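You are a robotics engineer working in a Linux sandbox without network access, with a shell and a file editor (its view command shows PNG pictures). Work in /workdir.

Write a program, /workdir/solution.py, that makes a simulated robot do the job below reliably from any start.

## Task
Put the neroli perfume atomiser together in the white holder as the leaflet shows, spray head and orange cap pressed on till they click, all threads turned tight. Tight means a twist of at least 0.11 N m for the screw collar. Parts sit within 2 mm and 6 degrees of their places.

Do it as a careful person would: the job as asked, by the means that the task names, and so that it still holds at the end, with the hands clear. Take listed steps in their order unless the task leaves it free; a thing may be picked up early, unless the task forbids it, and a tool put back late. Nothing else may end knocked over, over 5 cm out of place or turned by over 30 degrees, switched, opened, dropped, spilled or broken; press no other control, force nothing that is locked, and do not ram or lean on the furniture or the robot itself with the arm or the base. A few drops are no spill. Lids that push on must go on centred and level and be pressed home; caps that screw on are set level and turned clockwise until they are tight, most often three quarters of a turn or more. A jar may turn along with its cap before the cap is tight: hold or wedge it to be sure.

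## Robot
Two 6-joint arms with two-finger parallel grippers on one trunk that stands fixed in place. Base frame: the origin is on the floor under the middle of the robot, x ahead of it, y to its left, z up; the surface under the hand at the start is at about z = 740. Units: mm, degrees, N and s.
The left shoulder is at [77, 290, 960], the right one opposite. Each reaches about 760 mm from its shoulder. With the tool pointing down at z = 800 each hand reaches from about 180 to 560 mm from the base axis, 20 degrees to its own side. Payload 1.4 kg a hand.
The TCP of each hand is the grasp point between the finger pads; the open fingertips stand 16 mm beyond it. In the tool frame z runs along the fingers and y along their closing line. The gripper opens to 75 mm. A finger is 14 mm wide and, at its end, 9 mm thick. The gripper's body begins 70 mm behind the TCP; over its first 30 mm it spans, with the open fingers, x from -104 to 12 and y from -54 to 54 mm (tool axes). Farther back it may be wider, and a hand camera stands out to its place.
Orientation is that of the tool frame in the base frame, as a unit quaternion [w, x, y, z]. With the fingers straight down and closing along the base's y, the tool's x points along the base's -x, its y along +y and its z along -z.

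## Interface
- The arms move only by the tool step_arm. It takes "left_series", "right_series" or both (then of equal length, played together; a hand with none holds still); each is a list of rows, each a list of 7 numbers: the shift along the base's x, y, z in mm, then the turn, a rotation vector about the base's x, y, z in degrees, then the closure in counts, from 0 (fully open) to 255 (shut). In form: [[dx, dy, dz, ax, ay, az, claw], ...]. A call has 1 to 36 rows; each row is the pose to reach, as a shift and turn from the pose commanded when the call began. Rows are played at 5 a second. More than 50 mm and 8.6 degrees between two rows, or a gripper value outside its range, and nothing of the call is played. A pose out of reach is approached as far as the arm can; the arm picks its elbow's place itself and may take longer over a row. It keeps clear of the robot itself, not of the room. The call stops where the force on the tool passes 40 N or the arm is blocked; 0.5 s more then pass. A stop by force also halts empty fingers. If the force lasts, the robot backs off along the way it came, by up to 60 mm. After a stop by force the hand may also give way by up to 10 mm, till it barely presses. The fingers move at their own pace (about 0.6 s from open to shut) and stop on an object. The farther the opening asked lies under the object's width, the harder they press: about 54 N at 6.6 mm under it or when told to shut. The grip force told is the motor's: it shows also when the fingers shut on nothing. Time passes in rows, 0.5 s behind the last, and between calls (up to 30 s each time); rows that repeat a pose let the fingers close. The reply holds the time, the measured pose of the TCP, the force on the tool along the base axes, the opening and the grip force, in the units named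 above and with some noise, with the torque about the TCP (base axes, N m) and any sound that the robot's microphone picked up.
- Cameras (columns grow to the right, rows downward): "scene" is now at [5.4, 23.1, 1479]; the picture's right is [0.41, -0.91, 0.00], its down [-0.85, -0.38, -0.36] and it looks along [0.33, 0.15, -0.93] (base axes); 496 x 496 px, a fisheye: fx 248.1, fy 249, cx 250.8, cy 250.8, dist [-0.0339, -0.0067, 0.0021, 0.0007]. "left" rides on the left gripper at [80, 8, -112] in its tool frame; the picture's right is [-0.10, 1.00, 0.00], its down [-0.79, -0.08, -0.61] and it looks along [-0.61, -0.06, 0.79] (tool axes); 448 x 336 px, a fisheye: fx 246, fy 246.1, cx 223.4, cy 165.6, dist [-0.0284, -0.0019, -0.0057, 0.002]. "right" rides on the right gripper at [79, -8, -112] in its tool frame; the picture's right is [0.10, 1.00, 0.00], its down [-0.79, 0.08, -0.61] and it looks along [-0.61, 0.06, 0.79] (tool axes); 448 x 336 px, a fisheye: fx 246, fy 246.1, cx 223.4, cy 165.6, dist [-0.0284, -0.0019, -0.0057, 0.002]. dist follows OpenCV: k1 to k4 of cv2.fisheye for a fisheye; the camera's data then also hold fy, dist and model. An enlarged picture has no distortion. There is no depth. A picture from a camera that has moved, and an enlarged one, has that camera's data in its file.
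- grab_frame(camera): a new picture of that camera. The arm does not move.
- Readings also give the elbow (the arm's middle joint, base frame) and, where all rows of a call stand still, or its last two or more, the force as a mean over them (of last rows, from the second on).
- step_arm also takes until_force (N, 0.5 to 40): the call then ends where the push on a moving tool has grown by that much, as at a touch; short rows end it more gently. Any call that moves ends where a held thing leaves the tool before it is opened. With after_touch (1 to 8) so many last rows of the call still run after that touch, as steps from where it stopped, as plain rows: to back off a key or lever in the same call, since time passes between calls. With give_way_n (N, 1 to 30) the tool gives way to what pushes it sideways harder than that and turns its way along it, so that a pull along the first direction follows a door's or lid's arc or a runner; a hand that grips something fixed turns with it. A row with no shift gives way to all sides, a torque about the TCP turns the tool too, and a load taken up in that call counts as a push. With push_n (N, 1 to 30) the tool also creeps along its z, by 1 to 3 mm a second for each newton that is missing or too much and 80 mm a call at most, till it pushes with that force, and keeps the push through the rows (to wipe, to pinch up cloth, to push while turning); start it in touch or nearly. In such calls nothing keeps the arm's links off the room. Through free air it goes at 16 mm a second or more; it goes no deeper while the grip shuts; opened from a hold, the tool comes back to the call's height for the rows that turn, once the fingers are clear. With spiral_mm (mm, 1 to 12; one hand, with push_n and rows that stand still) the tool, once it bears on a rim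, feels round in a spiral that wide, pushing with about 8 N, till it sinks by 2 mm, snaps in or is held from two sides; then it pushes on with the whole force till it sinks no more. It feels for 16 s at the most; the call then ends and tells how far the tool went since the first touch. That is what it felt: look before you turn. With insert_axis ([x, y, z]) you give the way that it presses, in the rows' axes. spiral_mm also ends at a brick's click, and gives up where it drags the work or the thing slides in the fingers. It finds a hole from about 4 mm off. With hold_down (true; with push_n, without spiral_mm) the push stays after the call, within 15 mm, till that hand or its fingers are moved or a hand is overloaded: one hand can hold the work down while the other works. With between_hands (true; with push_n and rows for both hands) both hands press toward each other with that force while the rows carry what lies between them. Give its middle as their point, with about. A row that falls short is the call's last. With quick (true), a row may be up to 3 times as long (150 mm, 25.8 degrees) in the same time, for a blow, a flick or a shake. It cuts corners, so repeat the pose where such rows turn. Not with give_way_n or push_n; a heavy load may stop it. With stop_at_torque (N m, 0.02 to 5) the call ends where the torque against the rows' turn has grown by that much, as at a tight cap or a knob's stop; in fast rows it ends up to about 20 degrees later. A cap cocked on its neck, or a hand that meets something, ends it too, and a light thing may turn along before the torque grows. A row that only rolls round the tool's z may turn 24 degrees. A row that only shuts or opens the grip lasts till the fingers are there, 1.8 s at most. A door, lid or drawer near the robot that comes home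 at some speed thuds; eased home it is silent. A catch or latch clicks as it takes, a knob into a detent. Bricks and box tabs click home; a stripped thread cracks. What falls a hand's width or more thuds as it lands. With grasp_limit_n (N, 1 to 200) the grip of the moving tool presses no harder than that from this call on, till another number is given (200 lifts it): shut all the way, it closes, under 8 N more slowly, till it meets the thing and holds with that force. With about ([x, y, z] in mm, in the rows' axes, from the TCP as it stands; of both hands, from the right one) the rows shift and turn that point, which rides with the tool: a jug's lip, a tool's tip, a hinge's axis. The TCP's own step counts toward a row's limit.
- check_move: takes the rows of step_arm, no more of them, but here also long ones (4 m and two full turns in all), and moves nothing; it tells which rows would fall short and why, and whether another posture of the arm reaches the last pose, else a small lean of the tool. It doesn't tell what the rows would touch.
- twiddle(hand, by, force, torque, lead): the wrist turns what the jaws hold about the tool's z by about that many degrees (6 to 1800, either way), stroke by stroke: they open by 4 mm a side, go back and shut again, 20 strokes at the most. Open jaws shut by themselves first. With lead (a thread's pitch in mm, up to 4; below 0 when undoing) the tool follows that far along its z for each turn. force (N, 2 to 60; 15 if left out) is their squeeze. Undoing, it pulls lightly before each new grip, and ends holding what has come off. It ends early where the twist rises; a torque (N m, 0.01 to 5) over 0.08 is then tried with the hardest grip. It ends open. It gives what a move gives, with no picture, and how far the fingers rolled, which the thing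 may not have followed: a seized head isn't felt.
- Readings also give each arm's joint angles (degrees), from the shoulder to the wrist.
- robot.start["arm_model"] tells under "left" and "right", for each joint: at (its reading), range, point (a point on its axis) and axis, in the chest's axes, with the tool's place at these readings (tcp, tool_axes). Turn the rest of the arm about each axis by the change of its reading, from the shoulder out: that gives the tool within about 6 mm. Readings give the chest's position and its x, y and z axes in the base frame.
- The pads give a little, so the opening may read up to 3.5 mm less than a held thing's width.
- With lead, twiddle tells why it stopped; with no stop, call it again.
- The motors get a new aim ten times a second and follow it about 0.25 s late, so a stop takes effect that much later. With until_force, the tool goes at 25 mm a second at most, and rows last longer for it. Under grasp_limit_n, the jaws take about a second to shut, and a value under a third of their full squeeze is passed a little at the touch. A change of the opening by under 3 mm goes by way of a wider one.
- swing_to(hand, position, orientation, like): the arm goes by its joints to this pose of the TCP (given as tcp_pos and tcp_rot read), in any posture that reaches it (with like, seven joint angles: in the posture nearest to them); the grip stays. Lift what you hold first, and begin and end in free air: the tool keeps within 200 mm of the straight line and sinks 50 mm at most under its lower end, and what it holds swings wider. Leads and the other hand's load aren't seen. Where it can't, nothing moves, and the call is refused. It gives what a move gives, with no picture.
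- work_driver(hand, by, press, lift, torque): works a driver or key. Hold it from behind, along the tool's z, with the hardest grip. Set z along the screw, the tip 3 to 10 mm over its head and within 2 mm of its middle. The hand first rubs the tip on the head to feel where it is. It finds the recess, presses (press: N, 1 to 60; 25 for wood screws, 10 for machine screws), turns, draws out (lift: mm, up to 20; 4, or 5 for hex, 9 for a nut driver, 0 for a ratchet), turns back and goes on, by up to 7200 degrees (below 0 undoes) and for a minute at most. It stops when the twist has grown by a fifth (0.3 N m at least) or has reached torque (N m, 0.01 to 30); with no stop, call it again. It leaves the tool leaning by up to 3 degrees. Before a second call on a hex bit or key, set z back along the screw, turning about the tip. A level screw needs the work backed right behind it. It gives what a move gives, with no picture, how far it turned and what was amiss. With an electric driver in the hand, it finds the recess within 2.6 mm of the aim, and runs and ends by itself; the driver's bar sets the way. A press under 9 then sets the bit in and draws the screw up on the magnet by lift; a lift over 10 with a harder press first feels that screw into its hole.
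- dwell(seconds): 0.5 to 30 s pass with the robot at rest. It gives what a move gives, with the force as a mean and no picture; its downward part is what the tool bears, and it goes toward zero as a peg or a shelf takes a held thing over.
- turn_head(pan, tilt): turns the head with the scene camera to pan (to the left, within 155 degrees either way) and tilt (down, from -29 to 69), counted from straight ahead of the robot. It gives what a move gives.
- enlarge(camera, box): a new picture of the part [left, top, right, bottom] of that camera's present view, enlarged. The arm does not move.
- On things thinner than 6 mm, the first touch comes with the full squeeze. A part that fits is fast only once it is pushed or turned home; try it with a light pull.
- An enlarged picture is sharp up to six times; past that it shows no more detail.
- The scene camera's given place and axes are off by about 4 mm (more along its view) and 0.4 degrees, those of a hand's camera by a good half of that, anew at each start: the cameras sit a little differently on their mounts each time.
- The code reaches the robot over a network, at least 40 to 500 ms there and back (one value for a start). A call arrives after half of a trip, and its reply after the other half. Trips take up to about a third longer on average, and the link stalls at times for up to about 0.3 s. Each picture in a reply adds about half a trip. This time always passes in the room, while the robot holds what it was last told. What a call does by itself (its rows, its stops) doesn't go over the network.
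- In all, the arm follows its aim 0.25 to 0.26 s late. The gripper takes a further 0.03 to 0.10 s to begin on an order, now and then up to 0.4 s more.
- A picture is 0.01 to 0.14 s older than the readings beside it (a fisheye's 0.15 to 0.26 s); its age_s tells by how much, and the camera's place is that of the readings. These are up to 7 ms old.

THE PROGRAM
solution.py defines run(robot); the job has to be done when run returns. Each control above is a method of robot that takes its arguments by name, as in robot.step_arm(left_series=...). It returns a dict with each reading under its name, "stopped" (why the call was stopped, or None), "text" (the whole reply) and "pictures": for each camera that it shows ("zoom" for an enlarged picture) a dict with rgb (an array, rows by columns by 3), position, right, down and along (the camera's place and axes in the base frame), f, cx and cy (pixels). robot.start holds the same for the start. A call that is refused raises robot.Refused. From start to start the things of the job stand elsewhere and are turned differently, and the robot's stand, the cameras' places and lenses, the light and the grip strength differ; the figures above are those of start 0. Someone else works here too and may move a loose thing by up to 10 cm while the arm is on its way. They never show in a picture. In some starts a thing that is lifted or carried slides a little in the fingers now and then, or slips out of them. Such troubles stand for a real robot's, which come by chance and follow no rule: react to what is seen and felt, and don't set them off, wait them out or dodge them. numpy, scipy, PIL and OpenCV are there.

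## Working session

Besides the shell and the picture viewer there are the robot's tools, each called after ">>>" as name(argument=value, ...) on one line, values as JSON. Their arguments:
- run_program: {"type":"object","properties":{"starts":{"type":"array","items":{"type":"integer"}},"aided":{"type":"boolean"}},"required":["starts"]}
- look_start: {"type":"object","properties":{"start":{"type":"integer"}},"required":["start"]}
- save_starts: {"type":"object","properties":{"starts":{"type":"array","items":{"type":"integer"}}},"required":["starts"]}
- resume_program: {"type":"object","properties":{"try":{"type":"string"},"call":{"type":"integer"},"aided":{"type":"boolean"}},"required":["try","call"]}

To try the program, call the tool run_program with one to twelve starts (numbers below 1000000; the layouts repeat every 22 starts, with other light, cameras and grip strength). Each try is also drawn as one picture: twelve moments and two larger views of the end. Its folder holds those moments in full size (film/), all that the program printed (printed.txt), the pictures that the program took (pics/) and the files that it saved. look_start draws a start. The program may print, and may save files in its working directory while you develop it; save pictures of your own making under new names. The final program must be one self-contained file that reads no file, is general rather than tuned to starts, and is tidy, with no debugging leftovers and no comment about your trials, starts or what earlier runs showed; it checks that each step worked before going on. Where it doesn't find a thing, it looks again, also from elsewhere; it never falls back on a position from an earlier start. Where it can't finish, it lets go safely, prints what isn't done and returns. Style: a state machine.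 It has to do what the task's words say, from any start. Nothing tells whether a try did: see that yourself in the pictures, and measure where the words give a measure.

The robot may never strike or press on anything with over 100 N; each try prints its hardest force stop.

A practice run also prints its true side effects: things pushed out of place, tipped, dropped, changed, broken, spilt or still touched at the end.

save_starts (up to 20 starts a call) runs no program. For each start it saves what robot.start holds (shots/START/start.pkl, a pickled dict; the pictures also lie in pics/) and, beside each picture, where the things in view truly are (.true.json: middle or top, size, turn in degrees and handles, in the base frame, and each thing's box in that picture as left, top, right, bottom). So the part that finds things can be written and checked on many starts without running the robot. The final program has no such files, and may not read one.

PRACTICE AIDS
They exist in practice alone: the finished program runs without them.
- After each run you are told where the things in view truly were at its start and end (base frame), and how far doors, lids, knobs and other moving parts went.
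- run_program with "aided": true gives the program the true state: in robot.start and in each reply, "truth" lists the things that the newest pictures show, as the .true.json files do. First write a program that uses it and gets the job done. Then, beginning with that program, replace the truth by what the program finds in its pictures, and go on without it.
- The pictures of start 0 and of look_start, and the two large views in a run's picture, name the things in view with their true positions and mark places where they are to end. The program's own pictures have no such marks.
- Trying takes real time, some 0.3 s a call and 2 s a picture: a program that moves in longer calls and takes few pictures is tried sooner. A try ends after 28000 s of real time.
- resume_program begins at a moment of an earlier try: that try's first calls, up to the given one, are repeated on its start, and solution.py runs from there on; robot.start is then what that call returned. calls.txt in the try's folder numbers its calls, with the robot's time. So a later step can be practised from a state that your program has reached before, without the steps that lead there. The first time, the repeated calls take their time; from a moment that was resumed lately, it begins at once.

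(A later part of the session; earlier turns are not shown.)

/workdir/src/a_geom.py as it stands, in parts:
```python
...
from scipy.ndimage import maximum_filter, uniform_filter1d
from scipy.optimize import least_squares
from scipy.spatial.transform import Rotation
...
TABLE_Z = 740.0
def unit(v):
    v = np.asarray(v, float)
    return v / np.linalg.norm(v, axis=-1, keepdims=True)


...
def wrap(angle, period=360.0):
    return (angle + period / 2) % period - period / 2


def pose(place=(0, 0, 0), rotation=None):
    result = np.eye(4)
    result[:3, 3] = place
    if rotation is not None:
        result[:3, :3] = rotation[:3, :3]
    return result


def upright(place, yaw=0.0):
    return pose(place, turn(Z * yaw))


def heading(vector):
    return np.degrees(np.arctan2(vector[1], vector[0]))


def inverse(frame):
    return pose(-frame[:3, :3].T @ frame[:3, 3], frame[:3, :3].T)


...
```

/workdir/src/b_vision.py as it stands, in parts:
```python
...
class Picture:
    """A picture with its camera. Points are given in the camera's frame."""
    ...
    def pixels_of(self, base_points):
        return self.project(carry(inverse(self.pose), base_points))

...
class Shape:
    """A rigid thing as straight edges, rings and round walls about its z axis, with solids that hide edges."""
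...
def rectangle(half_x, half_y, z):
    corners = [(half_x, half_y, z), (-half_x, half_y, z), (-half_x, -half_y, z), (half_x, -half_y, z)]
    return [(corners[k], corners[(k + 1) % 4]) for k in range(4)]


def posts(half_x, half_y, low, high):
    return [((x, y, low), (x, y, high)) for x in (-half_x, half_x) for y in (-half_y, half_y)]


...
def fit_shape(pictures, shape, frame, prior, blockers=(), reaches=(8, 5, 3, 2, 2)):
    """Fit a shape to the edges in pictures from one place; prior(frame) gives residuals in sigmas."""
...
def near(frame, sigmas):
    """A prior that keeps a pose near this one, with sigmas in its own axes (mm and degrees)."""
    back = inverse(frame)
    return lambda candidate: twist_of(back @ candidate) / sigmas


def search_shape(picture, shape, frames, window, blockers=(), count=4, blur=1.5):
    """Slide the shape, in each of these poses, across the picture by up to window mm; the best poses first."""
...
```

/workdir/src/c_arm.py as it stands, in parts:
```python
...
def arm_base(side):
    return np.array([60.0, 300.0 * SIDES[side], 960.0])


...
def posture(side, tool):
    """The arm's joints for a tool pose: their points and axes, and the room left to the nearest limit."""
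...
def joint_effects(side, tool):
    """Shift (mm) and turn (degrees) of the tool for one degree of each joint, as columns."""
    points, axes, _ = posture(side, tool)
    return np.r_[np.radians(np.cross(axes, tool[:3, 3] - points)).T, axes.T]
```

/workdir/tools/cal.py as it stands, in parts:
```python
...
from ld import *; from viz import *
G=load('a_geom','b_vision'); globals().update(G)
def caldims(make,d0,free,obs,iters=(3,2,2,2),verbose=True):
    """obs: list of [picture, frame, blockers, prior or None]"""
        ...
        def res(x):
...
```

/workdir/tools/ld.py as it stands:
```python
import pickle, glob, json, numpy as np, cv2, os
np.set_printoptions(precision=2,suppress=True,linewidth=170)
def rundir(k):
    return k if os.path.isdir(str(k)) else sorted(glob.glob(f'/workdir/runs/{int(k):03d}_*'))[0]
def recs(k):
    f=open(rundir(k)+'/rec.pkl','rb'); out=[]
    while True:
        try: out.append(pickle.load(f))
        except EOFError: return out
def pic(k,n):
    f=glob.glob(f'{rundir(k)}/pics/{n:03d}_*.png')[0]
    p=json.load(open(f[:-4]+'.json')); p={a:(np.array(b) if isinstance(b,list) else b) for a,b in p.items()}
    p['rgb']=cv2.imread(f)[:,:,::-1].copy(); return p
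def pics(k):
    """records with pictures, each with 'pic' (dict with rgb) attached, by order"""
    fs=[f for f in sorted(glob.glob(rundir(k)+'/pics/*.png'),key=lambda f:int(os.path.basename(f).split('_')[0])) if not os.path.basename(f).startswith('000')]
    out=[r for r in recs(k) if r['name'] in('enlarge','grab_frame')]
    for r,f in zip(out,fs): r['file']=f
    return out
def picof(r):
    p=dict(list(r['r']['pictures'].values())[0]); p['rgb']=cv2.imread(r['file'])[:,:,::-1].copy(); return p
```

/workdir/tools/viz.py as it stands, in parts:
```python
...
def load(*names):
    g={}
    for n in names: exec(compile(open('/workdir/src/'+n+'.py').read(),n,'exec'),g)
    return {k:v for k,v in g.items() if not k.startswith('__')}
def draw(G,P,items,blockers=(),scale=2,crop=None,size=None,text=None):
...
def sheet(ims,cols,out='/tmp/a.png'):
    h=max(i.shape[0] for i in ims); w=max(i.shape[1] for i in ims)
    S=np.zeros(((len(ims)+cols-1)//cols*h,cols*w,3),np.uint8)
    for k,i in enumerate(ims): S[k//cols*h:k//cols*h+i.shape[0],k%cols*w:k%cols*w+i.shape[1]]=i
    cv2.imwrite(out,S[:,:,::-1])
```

```bash
cd /workdir
tools/py - <<'E'
from cal import *
ims=[]
for s,i in [(1,1),(2,0),(4,1),(8,2),(10,2),(6,1)]:
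    k=f'runs/006_start{s}'; r=[r for r in pics(k) if r['tag']=='coarse'][i]; P=Picture(picof(r))
    L=np.log(P.smooth+4); a=L[...,0]-L[...,1]; b=L[...,1]-L[...,2]
    m=(a>.05)&(a<.4)&(b>.15)&(b<.6); a0,b0=np.median(a[m]),np.median(b[m]); print(s,a0,b0,m.mean())
    f=np.dstack([128+(a-a0)*300,128+(b-b0)*300,128+0*a]).clip(0,255).astype(np.uint8)
    ims+=[cv2.resize(P.rgb.astype(np.uint8),(400,400)),cv2.resize(f,(400,400))]
sheet(ims,4)
for name,dz in [('neroli flask',5),('spray pump',36),('screw collar',0),('spray head',0),('perfume overcap',0)]:
  o=[]
  for s in [0,1,2,4,5,6,7,8,9,10]:
    k=f'runs/006_start{s}'; r=[r for r in pics(k) if r['tag']==name][0]; P=Picture(picof(r))
    t=[t for rr in recs(k) for t in rr['r'].get('truth',[]) if t['name']==name][0]
    L=np.log(P.smooth+4); F=np.dstack([L[...,0]-L[...,1],L[...,1]-L[...,2],L.mean(2)]); m=(F[...,0]>.05)&(F[...,0]<.4)&(F[...,1]>.15)&(F[...,1]<.6)
    F-=np.median(F[m],0); u,v=P.pixels_of(np.array(t['centre'])+[0,0,dz]).astype(int); W=F[v-35:v+35,u-35:u+35].reshape(-1,3)
    key={'neroli flask':W[:,0],'spray pump':W[:,2]-W[:,1],'screw collar':W[:,1],'spray head':-W[:,2],'perfume overcap':W[:,0]}[name]
    n={'neroli flask':1500,'spray pump':300,'screw collar':1000,'spray head':450,'perfume overcap':2000}[name]
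    o.append(np.median(W[np.argsort(-key)[:n]],0))
  print(name); print(np.array(o).T)
E
```

```text
1 0.09346819 0.20621729 0.6443158168574402
2 0.12820578 0.23853207 0.6293249219562955
4 0.1624999 0.31168652 0.6587254487513007
8 0.13289165 0.18681335 0.4187898348074922
10 0.14917374 0.25919485 0.5814865699791884
6 0.1271286 0.2689438 0.6118545135275755
neroli flask
[[ 0.26  0.23  0.31  0.24  0.24  0.22  0.21  0.17  0.19  0.24]
 [ 0.01 -0.01  0.06 -0.03 -0.03 -0.01 -0.06 -0.05 -0.05  0.  ]
 [-0.44 -0.49 -0.45 -0.53 -0.4  -0.46 -0.37 -0.44 -0.42 -0.57]]
spray pump
[[-0.16 -0.16 -0.16 -0.17 -0.16 -0.16 -0.17 -0.17 -0.16 -0.15]
 [-0.25 -0.25 -0.27 -0.27 -0.28 -0.27 -0.27 -0.26 -0.25 -0.27]
 [ 0.41  0.42  0.39  0.46  0.43  0.41  0.5   0.4   0.4   0.36]]
screw collar
[[ 0.23  0.09  0.24  0.25  0.08  0.25  0.22  0.24  0.24  0.09]
 [ 0.63  0.34  0.74  0.8   0.41  0.74  0.71  0.75  0.75  0.38]
 [-0.88 -0.34 -0.97 -1.   -0.01 -0.94 -0.89 -0.94 -0.95 -0.47]]
spray head
[[-0.1   0.01  0.   -0.   -0.09  0.01 -0.06 -0.03 -0.01  0.02]
 [-0.21 -0.01 -0.03 -0.02 -0.17 -0.02 -0.17 -0.12 -0.03  0.02]
 [-1.2  -1.27 -1.35 -1.46 -1.14 -1.31 -1.12 -1.33 -1.28 -1.37]]
perfume overcap
[[ 0.39  0.38  0.38  0.38  0.37  0.37  0.38  0.37  0.37  0.39]
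 [ 0.3   0.26  0.3   0.24  0.25  0.32  0.34  0.25  0.3   0.32]
 [-0.22 -0.16 -0.49 -0.2  -0.19 -0.55 -0.18 -0.22 -0.59 -0.38]]
```

View /tmp/a.png

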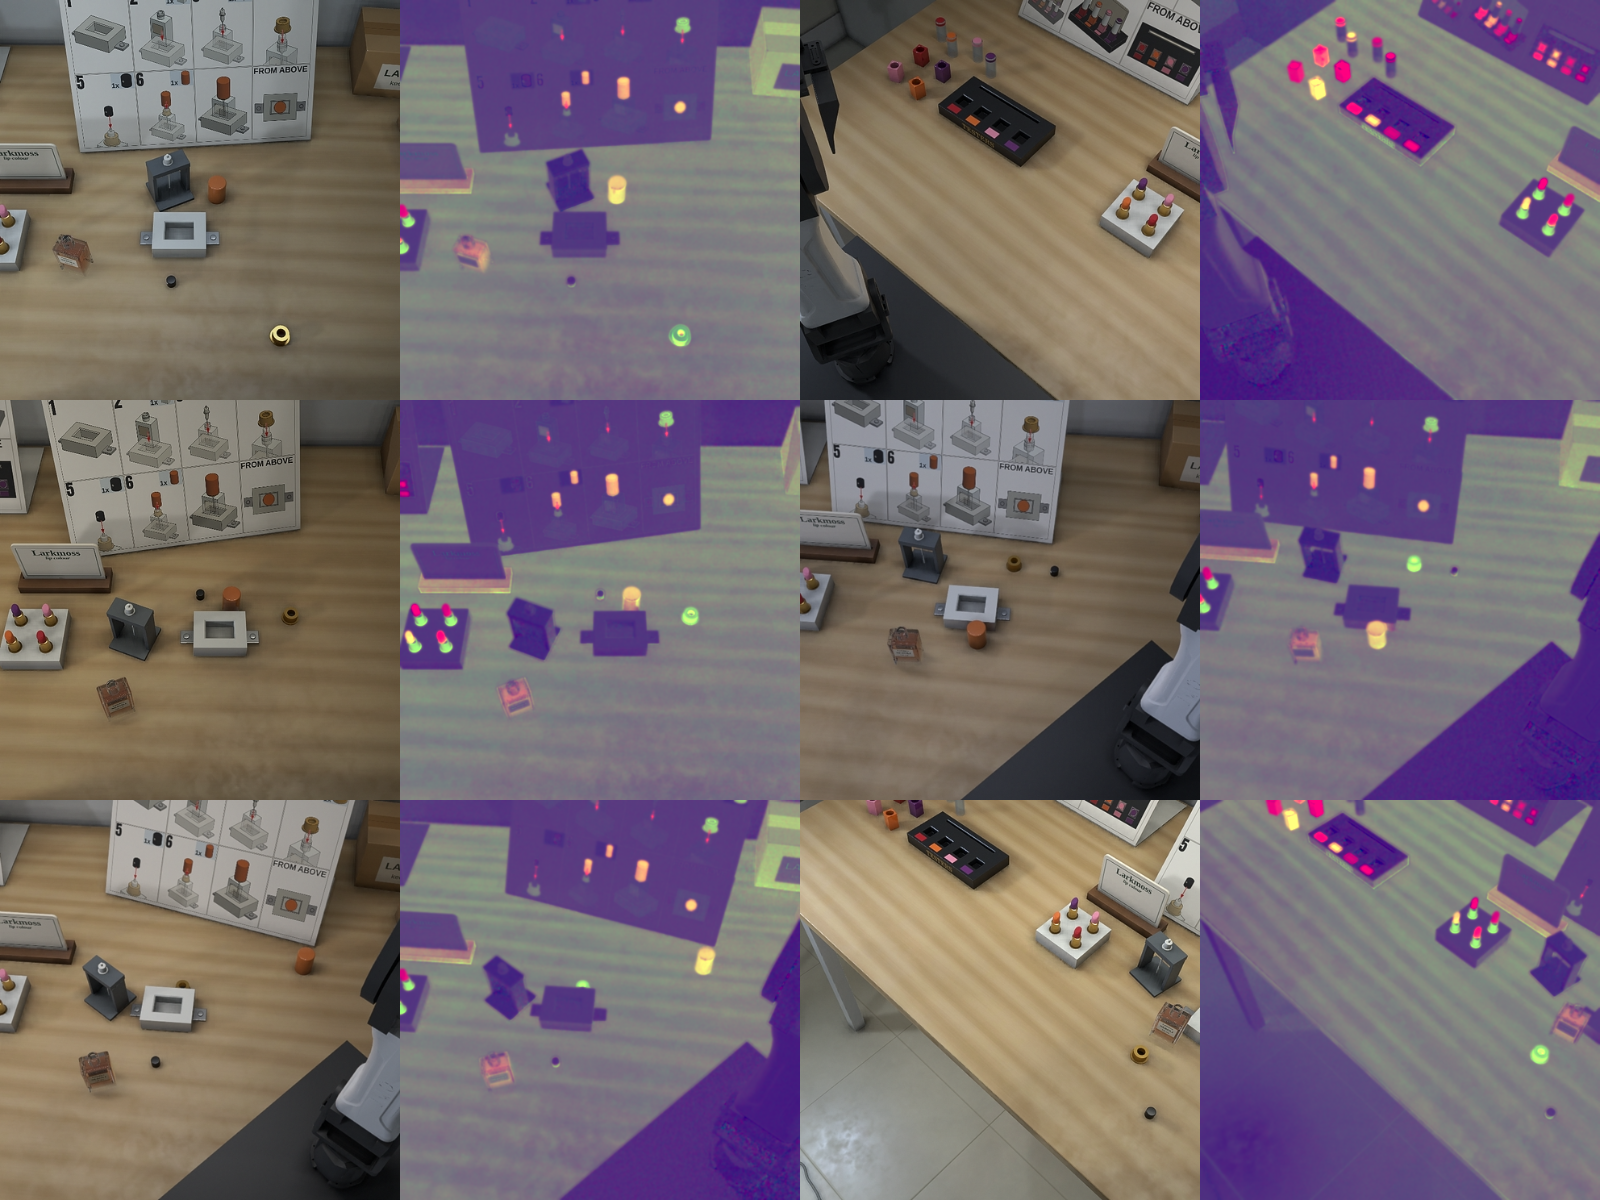

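```bash
cd /workdir
tools/py - <<'E'
from cal import *
def flask(d):
    a,b,h,la,l0,l1,r,H=d
    L=rectangle(a,b,h)+posts(a,b,2,h-1)+rectangle(a,b,0)
    for y in(-b-.1,b+.1):
        c=[(-la,y,l0),(la,y,l0),(la,y,l1),(-la,y,l1)]; L+=[(c[k],c[(k+1)%4]) for k in range(4)]
    return Shape(lines=L,rings=[(H,r)],walls=[(h,H,r)],boxes=[((-a,-b,0),(a,b,h))],drums=[(h,H,r)])
def stand(d):
    a,b,h,t,A,T=d
    return Shape(lines=rectangle(a,b,h)+rectangle(a,b,h-t)+rectangle(A,A,T),boxes=[((-a,-b,h-t),(a,b,h)),((-a+2,-b+1,0),(-a+8,b-1,h)),((a-8,-b+1,0),(a-2,b-1,h))])
ims=[]
for make,d0,free,name,tag in[(flask,[22,15,67,15,22,48,8.5,81],[2,3,4,5,6,7],'neroli flask','neroli flask'),(stand,[30,15,82,8,32,4],[0,1,3,5],'pump holder','spray pump')]:
  obs=[]
  for s in [0,1,2,4,6,7,8,9,10]:
    k=f'runs/006_start{s}'; r=[r for r in pics(k) if r['tag']==tag][0]; P=Picture(picof(r))
    t=[t for rr in recs(k) for t in rr['r'].get('truth',[]) if t['name']==name][0]
    f=inverse(P.pose)@upright([*t['centre'][:2],740],t['yaw']); pr=near(f,np.array([10,10,3,.3,.3,.5]))
    c=search_shape(P,make(d0),[f],15,count=3)
    obs.append([P,max([fit_shape([P],make(d0),x,pr,reaches=(4,3,2)) for x in c],key=lambda F:F.support).frame,(),pr])
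  d=caldims(make,d0,free,obs,iters=(5,4,3,2,2),verbose=False); print(d)
  ims+=[draw(G,P,[(make(d),f)],crop=12,size=300) for P,f,*_ in obs[:6]]
sheet(ims,6)
E
```

```text
[22.   15.   64.36 15.33 18.28 46.31  8.68 81.63]
[29.07 15.45 82.    9.17 32.    4.93]
```

View /tmp/a.png

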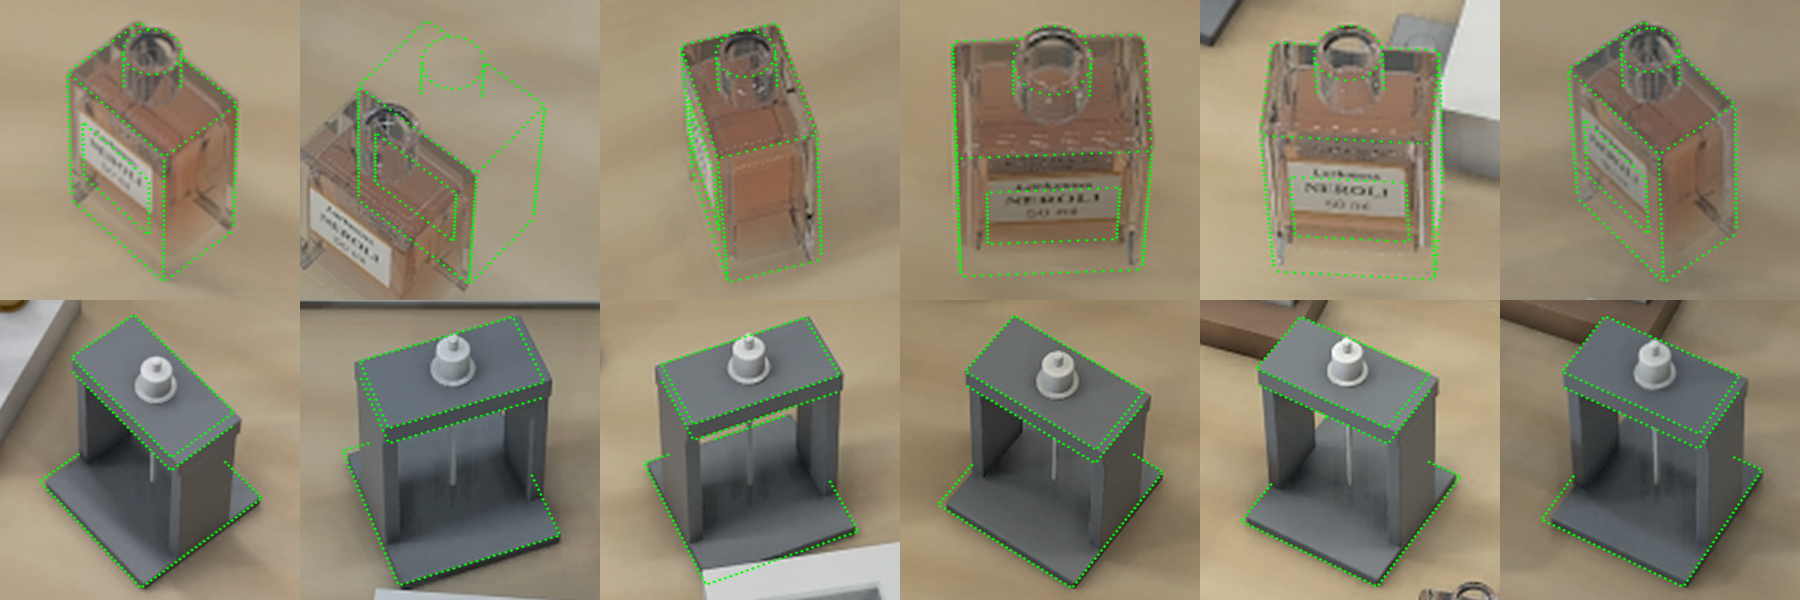

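```bash
cd /workdir; cat > src/d_parts.py <<'E'
# ---------------------------------------------------------------- the things, measured in mm

def hull_planes(points):
    return np.unique(ConvexHull(points).equations.round(6), axis=0)


def label_lines(half_width, y, low, high):
    corners = [(-half_width, y, low), (half_width, y, low), (half_width, y, high), (-half_width, y, high)]
    return [(corners[k], corners[(k + 1) % 4]) for k in range(4)]


class Thing:
    """A thing's shape and how it is found: its origin's height above the table, its size and its colour."""

    def __init__(self, name, shape, foot, half_size, height, period=None):
        self.name, self.shape, self.foot = name, shape, foot
        self.half_size, self.height, self.period = half_size, height, period

    def corners(self):
        """Points around the thing, from its origin's level to its top or down to the table."""
        x, y = self.half_size
        if self.period:
            outline = [(x, y), (-x, y), (-x, -y), (x, -y)]
        else:
            outline = [(x * np.cos(a), x * np.sin(a)) for a in np.radians(np.arange(0, 360, 30))]
        return np.array([(u, v, z) for z in (0, self.height) for u, v in outline])


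HOLDER = Thing("white holder", Shape(
    lines=rectangle(42, 34.1, 0) + rectangle(24.5, 17.4, 0) + posts(42, 34.1, -27.4, 0) + rectangle(42, 34.1, -27.4),
    boxes=[((-42, -34.1, -27.4), (42, 34.1, 0)), ((-64, -11, -27.4), (64, 11, -23.4))]), 27.4, (42, 34), -27.4, 180)
FLASK = Thing("flask", Shape(
    lines=(rectangle(22, 15, 64.4) + posts(21.7, 14.7, 2, 63) + rectangle(22, 15, 0.3)
           + label_lines(16, -15.1, 26, 52) + label_lines(16, 15.1, 26, 52)),
    rings=[(81, 8.6)], walls=[(65, 81, 8.6)],
    boxes=[((-21.7, -14.7, 0), (21.7, 14.7, 64.4))], drums=[(64, 81, 8.6)]), 0, (22, 15), 81, 180)
PUMP = Thing("pump", Shape(
    rings=[(0.9, 8), (13, 5.8), (19.2, 1.85)], walls=[(1.2, 12.6, 6), (13.2, 19, 2)],
    drums=[(0.8, 0.9, 8), (0, 13, 5.8), (0, 19.2, 1.85)]), 82, (8, 8), 19.4)
STAND = Thing("pump stand", Shape(
    lines=rectangle(32, 16, 82) + rectangle(32, 16, 72) + rectangle(32, 32, 4),
    boxes=[((-32, -16, 72), (32, 16, 82)), ((-30, -15, 0), (-24, 15, 82)), ((24, -15, 0), (30, 15, 82))]),
    0, (32, 32), 82, 180)
COLLAR = Thing("collar", Shape(
    rings=[(0.5, 14), (15.3, 11.25), (15.3, 6.3)], walls=[(1.5, 15.3, 11.25)],
    drums=[(0.4, 0.5, 14), (0, 15.3, 11.25)]), 0, (14, 14), 15.3)
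HEAD = Thing("spray head", Shape(
    rings=[(0, 7), (13.6, 6.76)], walls=[(0, 13, 7)], drums=[(0, 13.6, 6.76), (0, 13, 7)]), 0, (7, 7), 14)
CAP = Thing("orange cap", Shape(
    rings=[(0, 15), (42.8, 14.55)], walls=[(0, 41.8, 15)], drums=[(0, 42.8, 14.55), (0, 41.8, 15)]), 0, (15, 15), 43.2)

# A finger in the tool frame, by levels: z, its far edge's x, its thickness. Its near edge runs straight.
FINGER_LEVELS = [(13.0, -5.7, 2.2), (-13.8, -29.8, 7.0), (-35.0, -48.9, 15.8), (-62.0, -100.0, 28.0)]
FINGER_NEAR_X, FINGER_TIP_Z = 7.4, 13.0


def finger_solid(sign):
    corners = [[(x, sign * y, z) for x in (far, FINGER_NEAR_X) for y in (-0.4, thick)] for z, far, thick in FINGER_LEVELS]
    return Shape(hulls=[hull_planes(a + b) for a, b in zip(corners, corners[1:])])


FINGER_SOLIDS = {sign: finger_solid(sign) for sign in (-1, 1)}
PALM = Shape(boxes=[((-104, -54, -100), (12, 54, -62))])


def finger_outline(width):
    """The outline of the open fingers as the hand's camera sees it."""
    lines = []
    for sign in (-1, 1):
        def at(x, out, z):
            return x, sign * (width / 2 + out), z
        lines += [(at(7.4, 2.5, 11.5), at(7.4, 6.98, -13.8)), (at(7.4, 6.98, -13.8), at(7.4, 15.84, -35)),
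                  (at(7.4, 0.1, 12.96), at(7.4, 1.9, 12.96)), (at(6.4, -0.41, 12.96), at(-5.7, -0.41, 12.96)),
                  (at(-7.5, -0.41, 10.96), at(-41.7, 1.57, -27.04))]
    return Shape(lines=lines)


def hand_points(width):
    """Points on the outside of the fingers, the palm and the camera, in the tool frame."""
    points = []
    heights, far_edges, thicknesses = np.array(FINGER_LEVELS[::-1]).T
    for z in np.r_[13, 7, 0, -8, -16, -26, -38, -50, -62]:
        far, thick = np.interp(z, heights, far_edges), max(np.interp(z, heights, thicknesses), 5)
        for x in np.linspace(far, FINGER_NEAR_X, int((FINGER_NEAR_X - far) / 14) + 2):
            points += [(x, sign * (width / 2 + out), z) for sign in (-1, 1) for out in (0, thick)]
    points += [(x, y, z) for x in np.linspace(-104, 12, 8) for y in np.linspace(-54, 54, 8) for z in (-68, -98)]
    points += [(x, 0, -118) for x in (20, 35, 50, 65)]
    points += [(x, y, z) for x, z in ((70, -120), (88, -106), (102, -124)) for y in (-20, -7, 7, 20)]
    return np.array(points, float)


E
sed -i 's/^from scipy.optimize import least_squares/from scipy.spatial import ConvexHull/' src/a_geom.py
sed -i "s/^G=load('a_geom','b_vision'); globals/from scipy.optimize import least_squares\nG=load('a_geom','b_vision','c_arm','d_parts'); globals/" tools/cal.py
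cat > src/e_survey.py <<'E'
# ---------------------------------------------------------------- finding things on the table

CELL = 2.0
GRID = np.dstack(np.meshgrid(np.arange(140, 900, CELL), np.arange(-820, 820, CELL), indexing="ij"))


def cell_of(points):
    cells = np.round((np.asarray(points)[..., :2] - GRID[0, 0]) / CELL).astype(int)
    return np.clip(cells, 0, np.array(GRID.shape[:2]) - 1)


def disc(radius):
    size = 2 * int(round(radius)) + 1
    return cv2.getStructuringElement(cv2.MORPH_ELLIPSE, (size, size))


def colour_classes(picture):
    """Masks of the colours that matter, judged against the wood of the table in the same picture."""
    logs = np.log(picture.smooth + 4)
    red, yellow, light = logs[..., 0] - logs[..., 1], logs[..., 1] - logs[..., 2], logs.mean(axis=2)
    woody = (red + yellow > 0.2) & (red < 0.3) & (yellow < 0.5)
    if woody.mean() < 0.02:
        woody = np.ones_like(woody)
    red, yellow = red - np.median(red[woody]), yellow - np.median(yellow[woody])
    wood = (red + yellow > -0.28) & (red < 0.1) & (yellow < 0.2) & (light > np.median(light[woody]) - 0.9)
    weight = wood.astype(np.float32) + 1e-3
    light = light - cv2.blur(light * weight, (151, 151)) / cv2.blur(weight, (151, 151))
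    neutral = (red + yellow < -0.3) & (red > -0.3)
    return {"wood": wood & (light > -0.75),
            HOLDER: neutral & (light > -0.1),
            PUMP: neutral & (light > -0.15),
            STAND: neutral & (light < -0.25),
            FLASK: (red > 0.08) & (red < 0.42) & (yellow > -0.25) & (yellow < 0.15) & (light > -1.0),
            COLLAR: (yellow > 0.2) & (yellow > 1.6 * red),
            HEAD: (light < -0.8) & (red < 0.15),
            CAP: (red > 0.27) & (yellow > 0.08) & (yellow < 0.6)}


def silhouette(picture, points):
    """The mask that these base-frame points enclose in the picture."""
    mask = np.zeros((picture.height, picture.width), np.uint8)
    pixels = np.clip(picture.pixels_of(points), -4000, 4000)
    return cv2.fillConvexPoly(mask, cv2.convexHull(pixels.round().astype(np.int32)), 1)


class Survey:
    """Wide pictures of the table, laid onto a grid of it."""

    # For each thing: the height of its colour's middle, the radius it fills, and the ring around that is free of it.
    BLOBS = {HOLDER: (27, 34, 60, 76), FLASK: (42, 18, 42, 56), PUMP: (90, 5, 12, 17),
             COLLAR: (9, 12, 22, 30), HEAD: (7, 6, 13, 19), CAP: (22, 14, 32, 42)}

    def __init__(self, pictures):
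        self.pictures = pictures
        self.classes = [colour_classes(picture) for picture in pictures]

    def lay(self, masks, z):
        """Mean of the pictures' masks on the level z, and where any picture shows that level."""
        total, seen = np.zeros((2, *GRID.shape[:2]), np.float32)
        for picture, mask in zip(self.pictures, masks):
            corners = GRID[[0, -1, -1, 0], [0, 0, -1, -1]].mean(axis=0) + 100 * np.array([(0, 0), (1, 0), (1, 1), (0, 1)])
            rays = carry(inverse(picture.pose), np.c_[corners, np.full(4, z)])
            lens = np.array([[picture.focal[0], 0, picture.centre[0]], [0, picture.focal[1], picture.centre[1]], Z])
            warp = lens @ np.linalg.lstsq(np.c_[((corners - GRID[0, 0]) / CELL)[:, ::-1], np.ones(4)], rays, rcond=None)[0].T
            both = cv2.warpPerspective(np.dstack([mask, np.ones_like(mask)]).astype(np.float32), warp, GRID.shape[1::-1],
                                       flags=cv2.INTER_LINEAR | cv2.WARP_INVERSE_MAP)
            total, seen = total + both[..., 0], seen + both[..., 1]
        return total / np.maximum(seen, 1e-3), seen > 0.5

    def share(self, colour, z, inner, outer):
        """How much of the ring between two radii around each cell has this colour."""
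        ring = disc(outer / CELL).astype(np.float32)
        if inner:
            hole = disc(inner / CELL)
            ring -= np.pad(hole, (len(ring) - len(hole)) // 2)
        return cv2.filter2D(self.lay([masks[colour] for masks in self.classes], z)[0], -1, ring / ring.sum())

    def candidates(self, thing, around=None, count=4):
        """Places where the colours suit the thing, the likeliest first."""
        height, radius, inner, outer = self.BLOBS[thing]
        z = TABLE_Z + height
        score = self.share(thing, z, 0, radius) * np.clip(1 - 1.7 * self.share(thing, z, inner, outer), 0, 1)
        if thing is PUMP:
            score *= np.clip(2 * self.share(STAND, z, inner, outer), 0, 1)
        score *= np.clip(5 * self.share("wood", z, inner, 80 if thing is PUMP else outer + 15), 0, 1)
        score *= np.min([np.linalg.norm(GRID - arm_base(side)[:2], axis=2) for side in SIDES], axis=0) < 790
        if around is not None:
            score *= np.clip((600 - np.linalg.norm(GRID - around[:2], axis=2)) / 250, 0, 1)
        score = cv2.GaussianBlur(score, (0, 0), max(radius / 4 / CELL, 0.7))
        peaks = np.argwhere((score == maximum_filter(score, int(2 * inner / CELL))) & (score > 0.08))
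        peaks = peaks[np.argsort(-score[peaks[:, 0], peaks[:, 1]])[:count]]
        return [np.r_[GRID[row, column], z] for row, column in peaks]

    def heights(self, known):
        """A map of how high things may stand: the known ones by their shapes, others by what hides the wood."""
        masks = []
        for picture, classes in zip(self.pictures, self.classes):
            mask = (~classes["wood"]).astype(np.uint8)
            for points in (carry(place, block) for thing, place in known.items() for block in blocks_of(thing)):
                mask[cv2.dilate(silhouette(picture, points), disc(4)) > 0] = 0
            masks.append(cv2.morphologyEx(cv2.morphologyEx(mask, cv2.MORPH_CLOSE, disc(2)), cv2.MORPH_OPEN, disc(3)))
        heights = np.full(GRID.shape[:2], TABLE_Z, np.float32)
        standing = np.ones(GRID.shape[:2], bool)
        for z in TABLE_Z + np.arange(0, 115, 6):
            standing &= self.lay(masks, z)[0] > 0.5
            heights[standing] = z + 6
        return heights


def blocks_of(thing):
    """Convex blocks that hold the thing, as their corners."""
    def block(x, y, low, high):
        return np.array([(u, v, z) for u in (-x, x) for v in (-y, y) for z in (low, high)])
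    extra = {HOLDER: [block(64, 11, -27.4, -21)], STAND: [block(32, 32, 0, 5), block(32, 16, 0, 82)]}
    return extra.get(thing, []) + ([] if thing is STAND else [thing.corners()])


def locate(picture, thing, middle, known, window=12.0):
    """Fit the thing, standing on the table near the blob's middle; its base-frame pose and how sure that is."""
    to_camera = inverse(picture.pose)
    blockers = [(other.shape, to_camera @ place, 1.0) for other, place in known.items() if other is not thing]
    foot = np.r_[middle[:2], TABLE_Z + thing.foot]
    frames = [to_camera @ upright(foot, yaw) for yaw in (np.arange(0, thing.period, 5) if thing.period else [0])]
    prior = near(to_camera @ upright(foot), np.array([30, 30, 3, 0.4, 0.4, 1e4]))
    colours = colour_classes(picture)[thing]
    best = (None, 0.0)
    for frame in search_shape(picture, thing.shape, frames, window, blockers, count=6):
        fit = fit_shape([picture], thing.shape, frame, prior, blockers, (4, 3, 2))
        place = picture.pose @ fit.frame
        outline = silhouette(picture, carry(place, thing.corners())) > 0
        nearby = silhouette(picture, carry(place, 1.0 * thing.corners() + 8 * np.sign(thing.corners() - thing.corners().mean(axis=0)))) > 0
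        inside = (colours & outline).sum() / max((colours & nearby).sum(), 0.15 * outline.sum(), 1)
        worth = fit.support * (1.0 if thing in (PUMP, STAND, HOLDER) else inside)
        if worth > best[1]:
            ray = unit(place[:3, 3] - picture.pose[:3, 3])
            best = (upright(place[:3, 3] + ray * (foot[2] - place[2, 3]) / ray[2], heading(place[:3, 0])), worth)
    return best


E
cat > /tmp/t.py <<'E'
from cal import *
import time
G=load('a_geom','b_vision','c_arm','d_parts','e_survey'); globals().update(G)
names={FLASK:'neroli flask',PUMP:'spray pump',COLLAR:'screw collar',HEAD:'spray head',CAP:'perfume overcap'}
ims=[]
for s in [0,1,2,4,5,6,7,8,9,10]:
    k=f'runs/006_start{s}'; t0=time.time(); S=Survey([Picture(picof(r)) for r in pics(k) if r['tag']=='coarse'])
    T={t['name']:t for rr in recs(k) for t in rr['r'].get('truth',[])}
    c=S.candidates(HOLDER); res=[]
    for m in c:
        P=max(S.pictures,key=lambda P:-np.linalg.norm(P.pixels_of(m)-P.centre)); res.append(locate(P,HOLDER,m,{}))
    H=max(res,key=lambda r:r[1])[0]; known={HOLDER:H}
    line=f'{s} H{H[:2,3].round()} {heading(H[:3,0])%180:.0f} '+str([round(r[1],2) for r in res])
    for th,n in names.items():
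        c=S.candidates(th,H[:3,3]); e=[np.linalg.norm(m[:2]-T[n]['centre'][:2]) for m in c]; i=int(np.argmin(e))
        P=Picture(picof([r for r in pics(k) if r['tag']==n][0])); pl,w=locate(P,th,c[i],known); known[th]=pl
        line+=f' | {i}/{len(c)} {e[i]:.0f} {(pl[:2,3]-T[n]["centre"][:2]).round()} {w:.2f}'
        if th is FLASK: line+=f' y{wrap(heading(pl[:3,0])-T[n]["yaw"],180):.0f}'; ims.append(draw(G,P,[(th.shape,inverse(P.pose)@pl)],crop=12,size=180))
        if th is PUMP:
            st,w=locate(P,STAND,pl[:3,3],known,4); known[STAND]=st; line+=f' y{wrap(heading(st[:3,0])-T[n]["yaw"],180):.0f} {w:.2f}';ims.append(draw(G,P,[(STAND.shape,inverse(P.pose)@st)],crop=12,size=180))
    hm=S.heights(known); print(line,'%.0fs'%(time.time()-t0))
    if s in(0,4,6,10): cv2.imwrite(f'/tmp/h{s}.png',((hm-740)*2).astype(np.uint8)[::-1,::-1])
sheet(ims,10); a=cv2.imread('/tmp/a.png'); h=np.hstack([cv2.resize(cv2.imread(f'/tmp/h{s}.png'),(450,210)) for s in(0,4,6,10)]); cv2.imwrite('/tmp/a.png',np.vstack([a,h]))
E
tools/py /tmp/t.py
```

```text
0 H[470.  29.] 90 [0.41, 0.77, 0.46, 0.53] | 0/4 4 [-2.  5.] 0.50 y-10 | 0/4 10 [-3.  3.] 0.89 y-0 0.82 | 0/4 6 [-2.  4.] 0.82 | 0/4 4 [1. 4.] 0.93 | 0/3 4 [1. 4.] 0.85 8s
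1 H[462.  37.] 90 [0.79, 0.37, 0.56, 0.36] | 0/4 9 [-12.   7.] 0.50 y2 | 0/4 15 [-10.  10.] 0.85 y-0 0.78 | 3/4 18 [-4. 13.] 0.30 | 3/4 18 [-9. 11.] 0.78 | 0/4 14 [-8. 12.] 0.04 7s
2 H[ 525. -125.] 89 [0.71, 0.56, 0.46, 0.35] | 0/4 0 [ 6. -1.] 0.60 y0 | 0/4 4 [5. 1.] 0.93 y0 0.83 | 0/4 3 [5. 1.] 0.85 | 0/4 1 [4. 0.] 0.93 | 0/4 7 [ 4. -1.] 0.75 7s
4 H[466. -28.] 90 [0.81, 0.52, 0.58, 0.57] | 0/4 1 [-3. -4.] 0.63 y-1 | 0/4 8 [-5. -4.] 0.78 y0 0.87 | 0/4 9 [4. 5.] 0.11 | 0/4 6 [-5. -3.] 0.92 | 0/4 9 [22. -4.] 0.22 8s
5 H[ 376. -271.] 45 [0.72, 0.56, 0.56, 0.37] | 0/4 22 [-11.   8.] 0.56 y2 | 1/4 18 [-14.   8.] 0.80 y0 0.82 | 0/4 13 [-10.   7.] 0.80 | 0/4 15 [-12.  10.] 0.95 | 0/4 11 [-11.  11.] 0.84 8s
6 H[ 470. -353.] 45 [0.27, 0.81, 0.49, 0.62] | 1/4 20 [13. -2.] 0.62 y2 | 2/4 12 [14. -1.] 0.88 y0 0.91 | 0/4 9 [10.  1.] 0.22 | 2/4 5 [11. -2.] 0.89 | 0/3 13 [10. -6.] 0.90 7s
7 H[ 418. -312.] 45 [0.75, 0.43, 0.54, 0.25] | 0/4 13 [-4.  4.] 0.48 y-9 | 0/4 9 [-5.  2.] 0.86 y0 0.78 | 0/4 6 [-4.  2.] 0.69 | 0/4 4 [-2.  4.] 0.93 | 0/3 6 [-2.  5.] 0.71 8s
8 H[ 415. -322.] 45 [0.71, 0.52, 0.4, 0.34] | 0/4 13 [-4. -8.] 0.53 y3 | 1/4 10 [-5. -8.] 0.87 y0 0.89 | 0/4 10 [-7. -7.] 0.87 | 0/4 10 [-8. -6.] 0.90 | 0/3 10 [-4. -8.] 0.49 8s
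9 H[ 432. -319.] 46 [0.68, 0.27, 0.41, 0.28] | 2/4 14 [12. -4.] 0.52 y12 | 1/4 11 [11. -2.] 0.88 y1 0.89 | 0/4 11 [11. -6.] 0.63 | 1/4 4 [10. -4.] 0.88 | 0/2 10 [10. -3.] 0.83 8s
10 H[ 419. -316.] 45 [0.65, 0.43, 0.59, 0.23] | 0/4 3 [-2. -1.] 0.66 y2 | 0/4 1 [-2. -1.] 0.81 y0 0.79 | 1/4 7 [ 3. -6.] 0.23 | 1/4 4 [-3. -0.] 0.33 | 0/4 2 [-2. -1.] 0.88 8s
```

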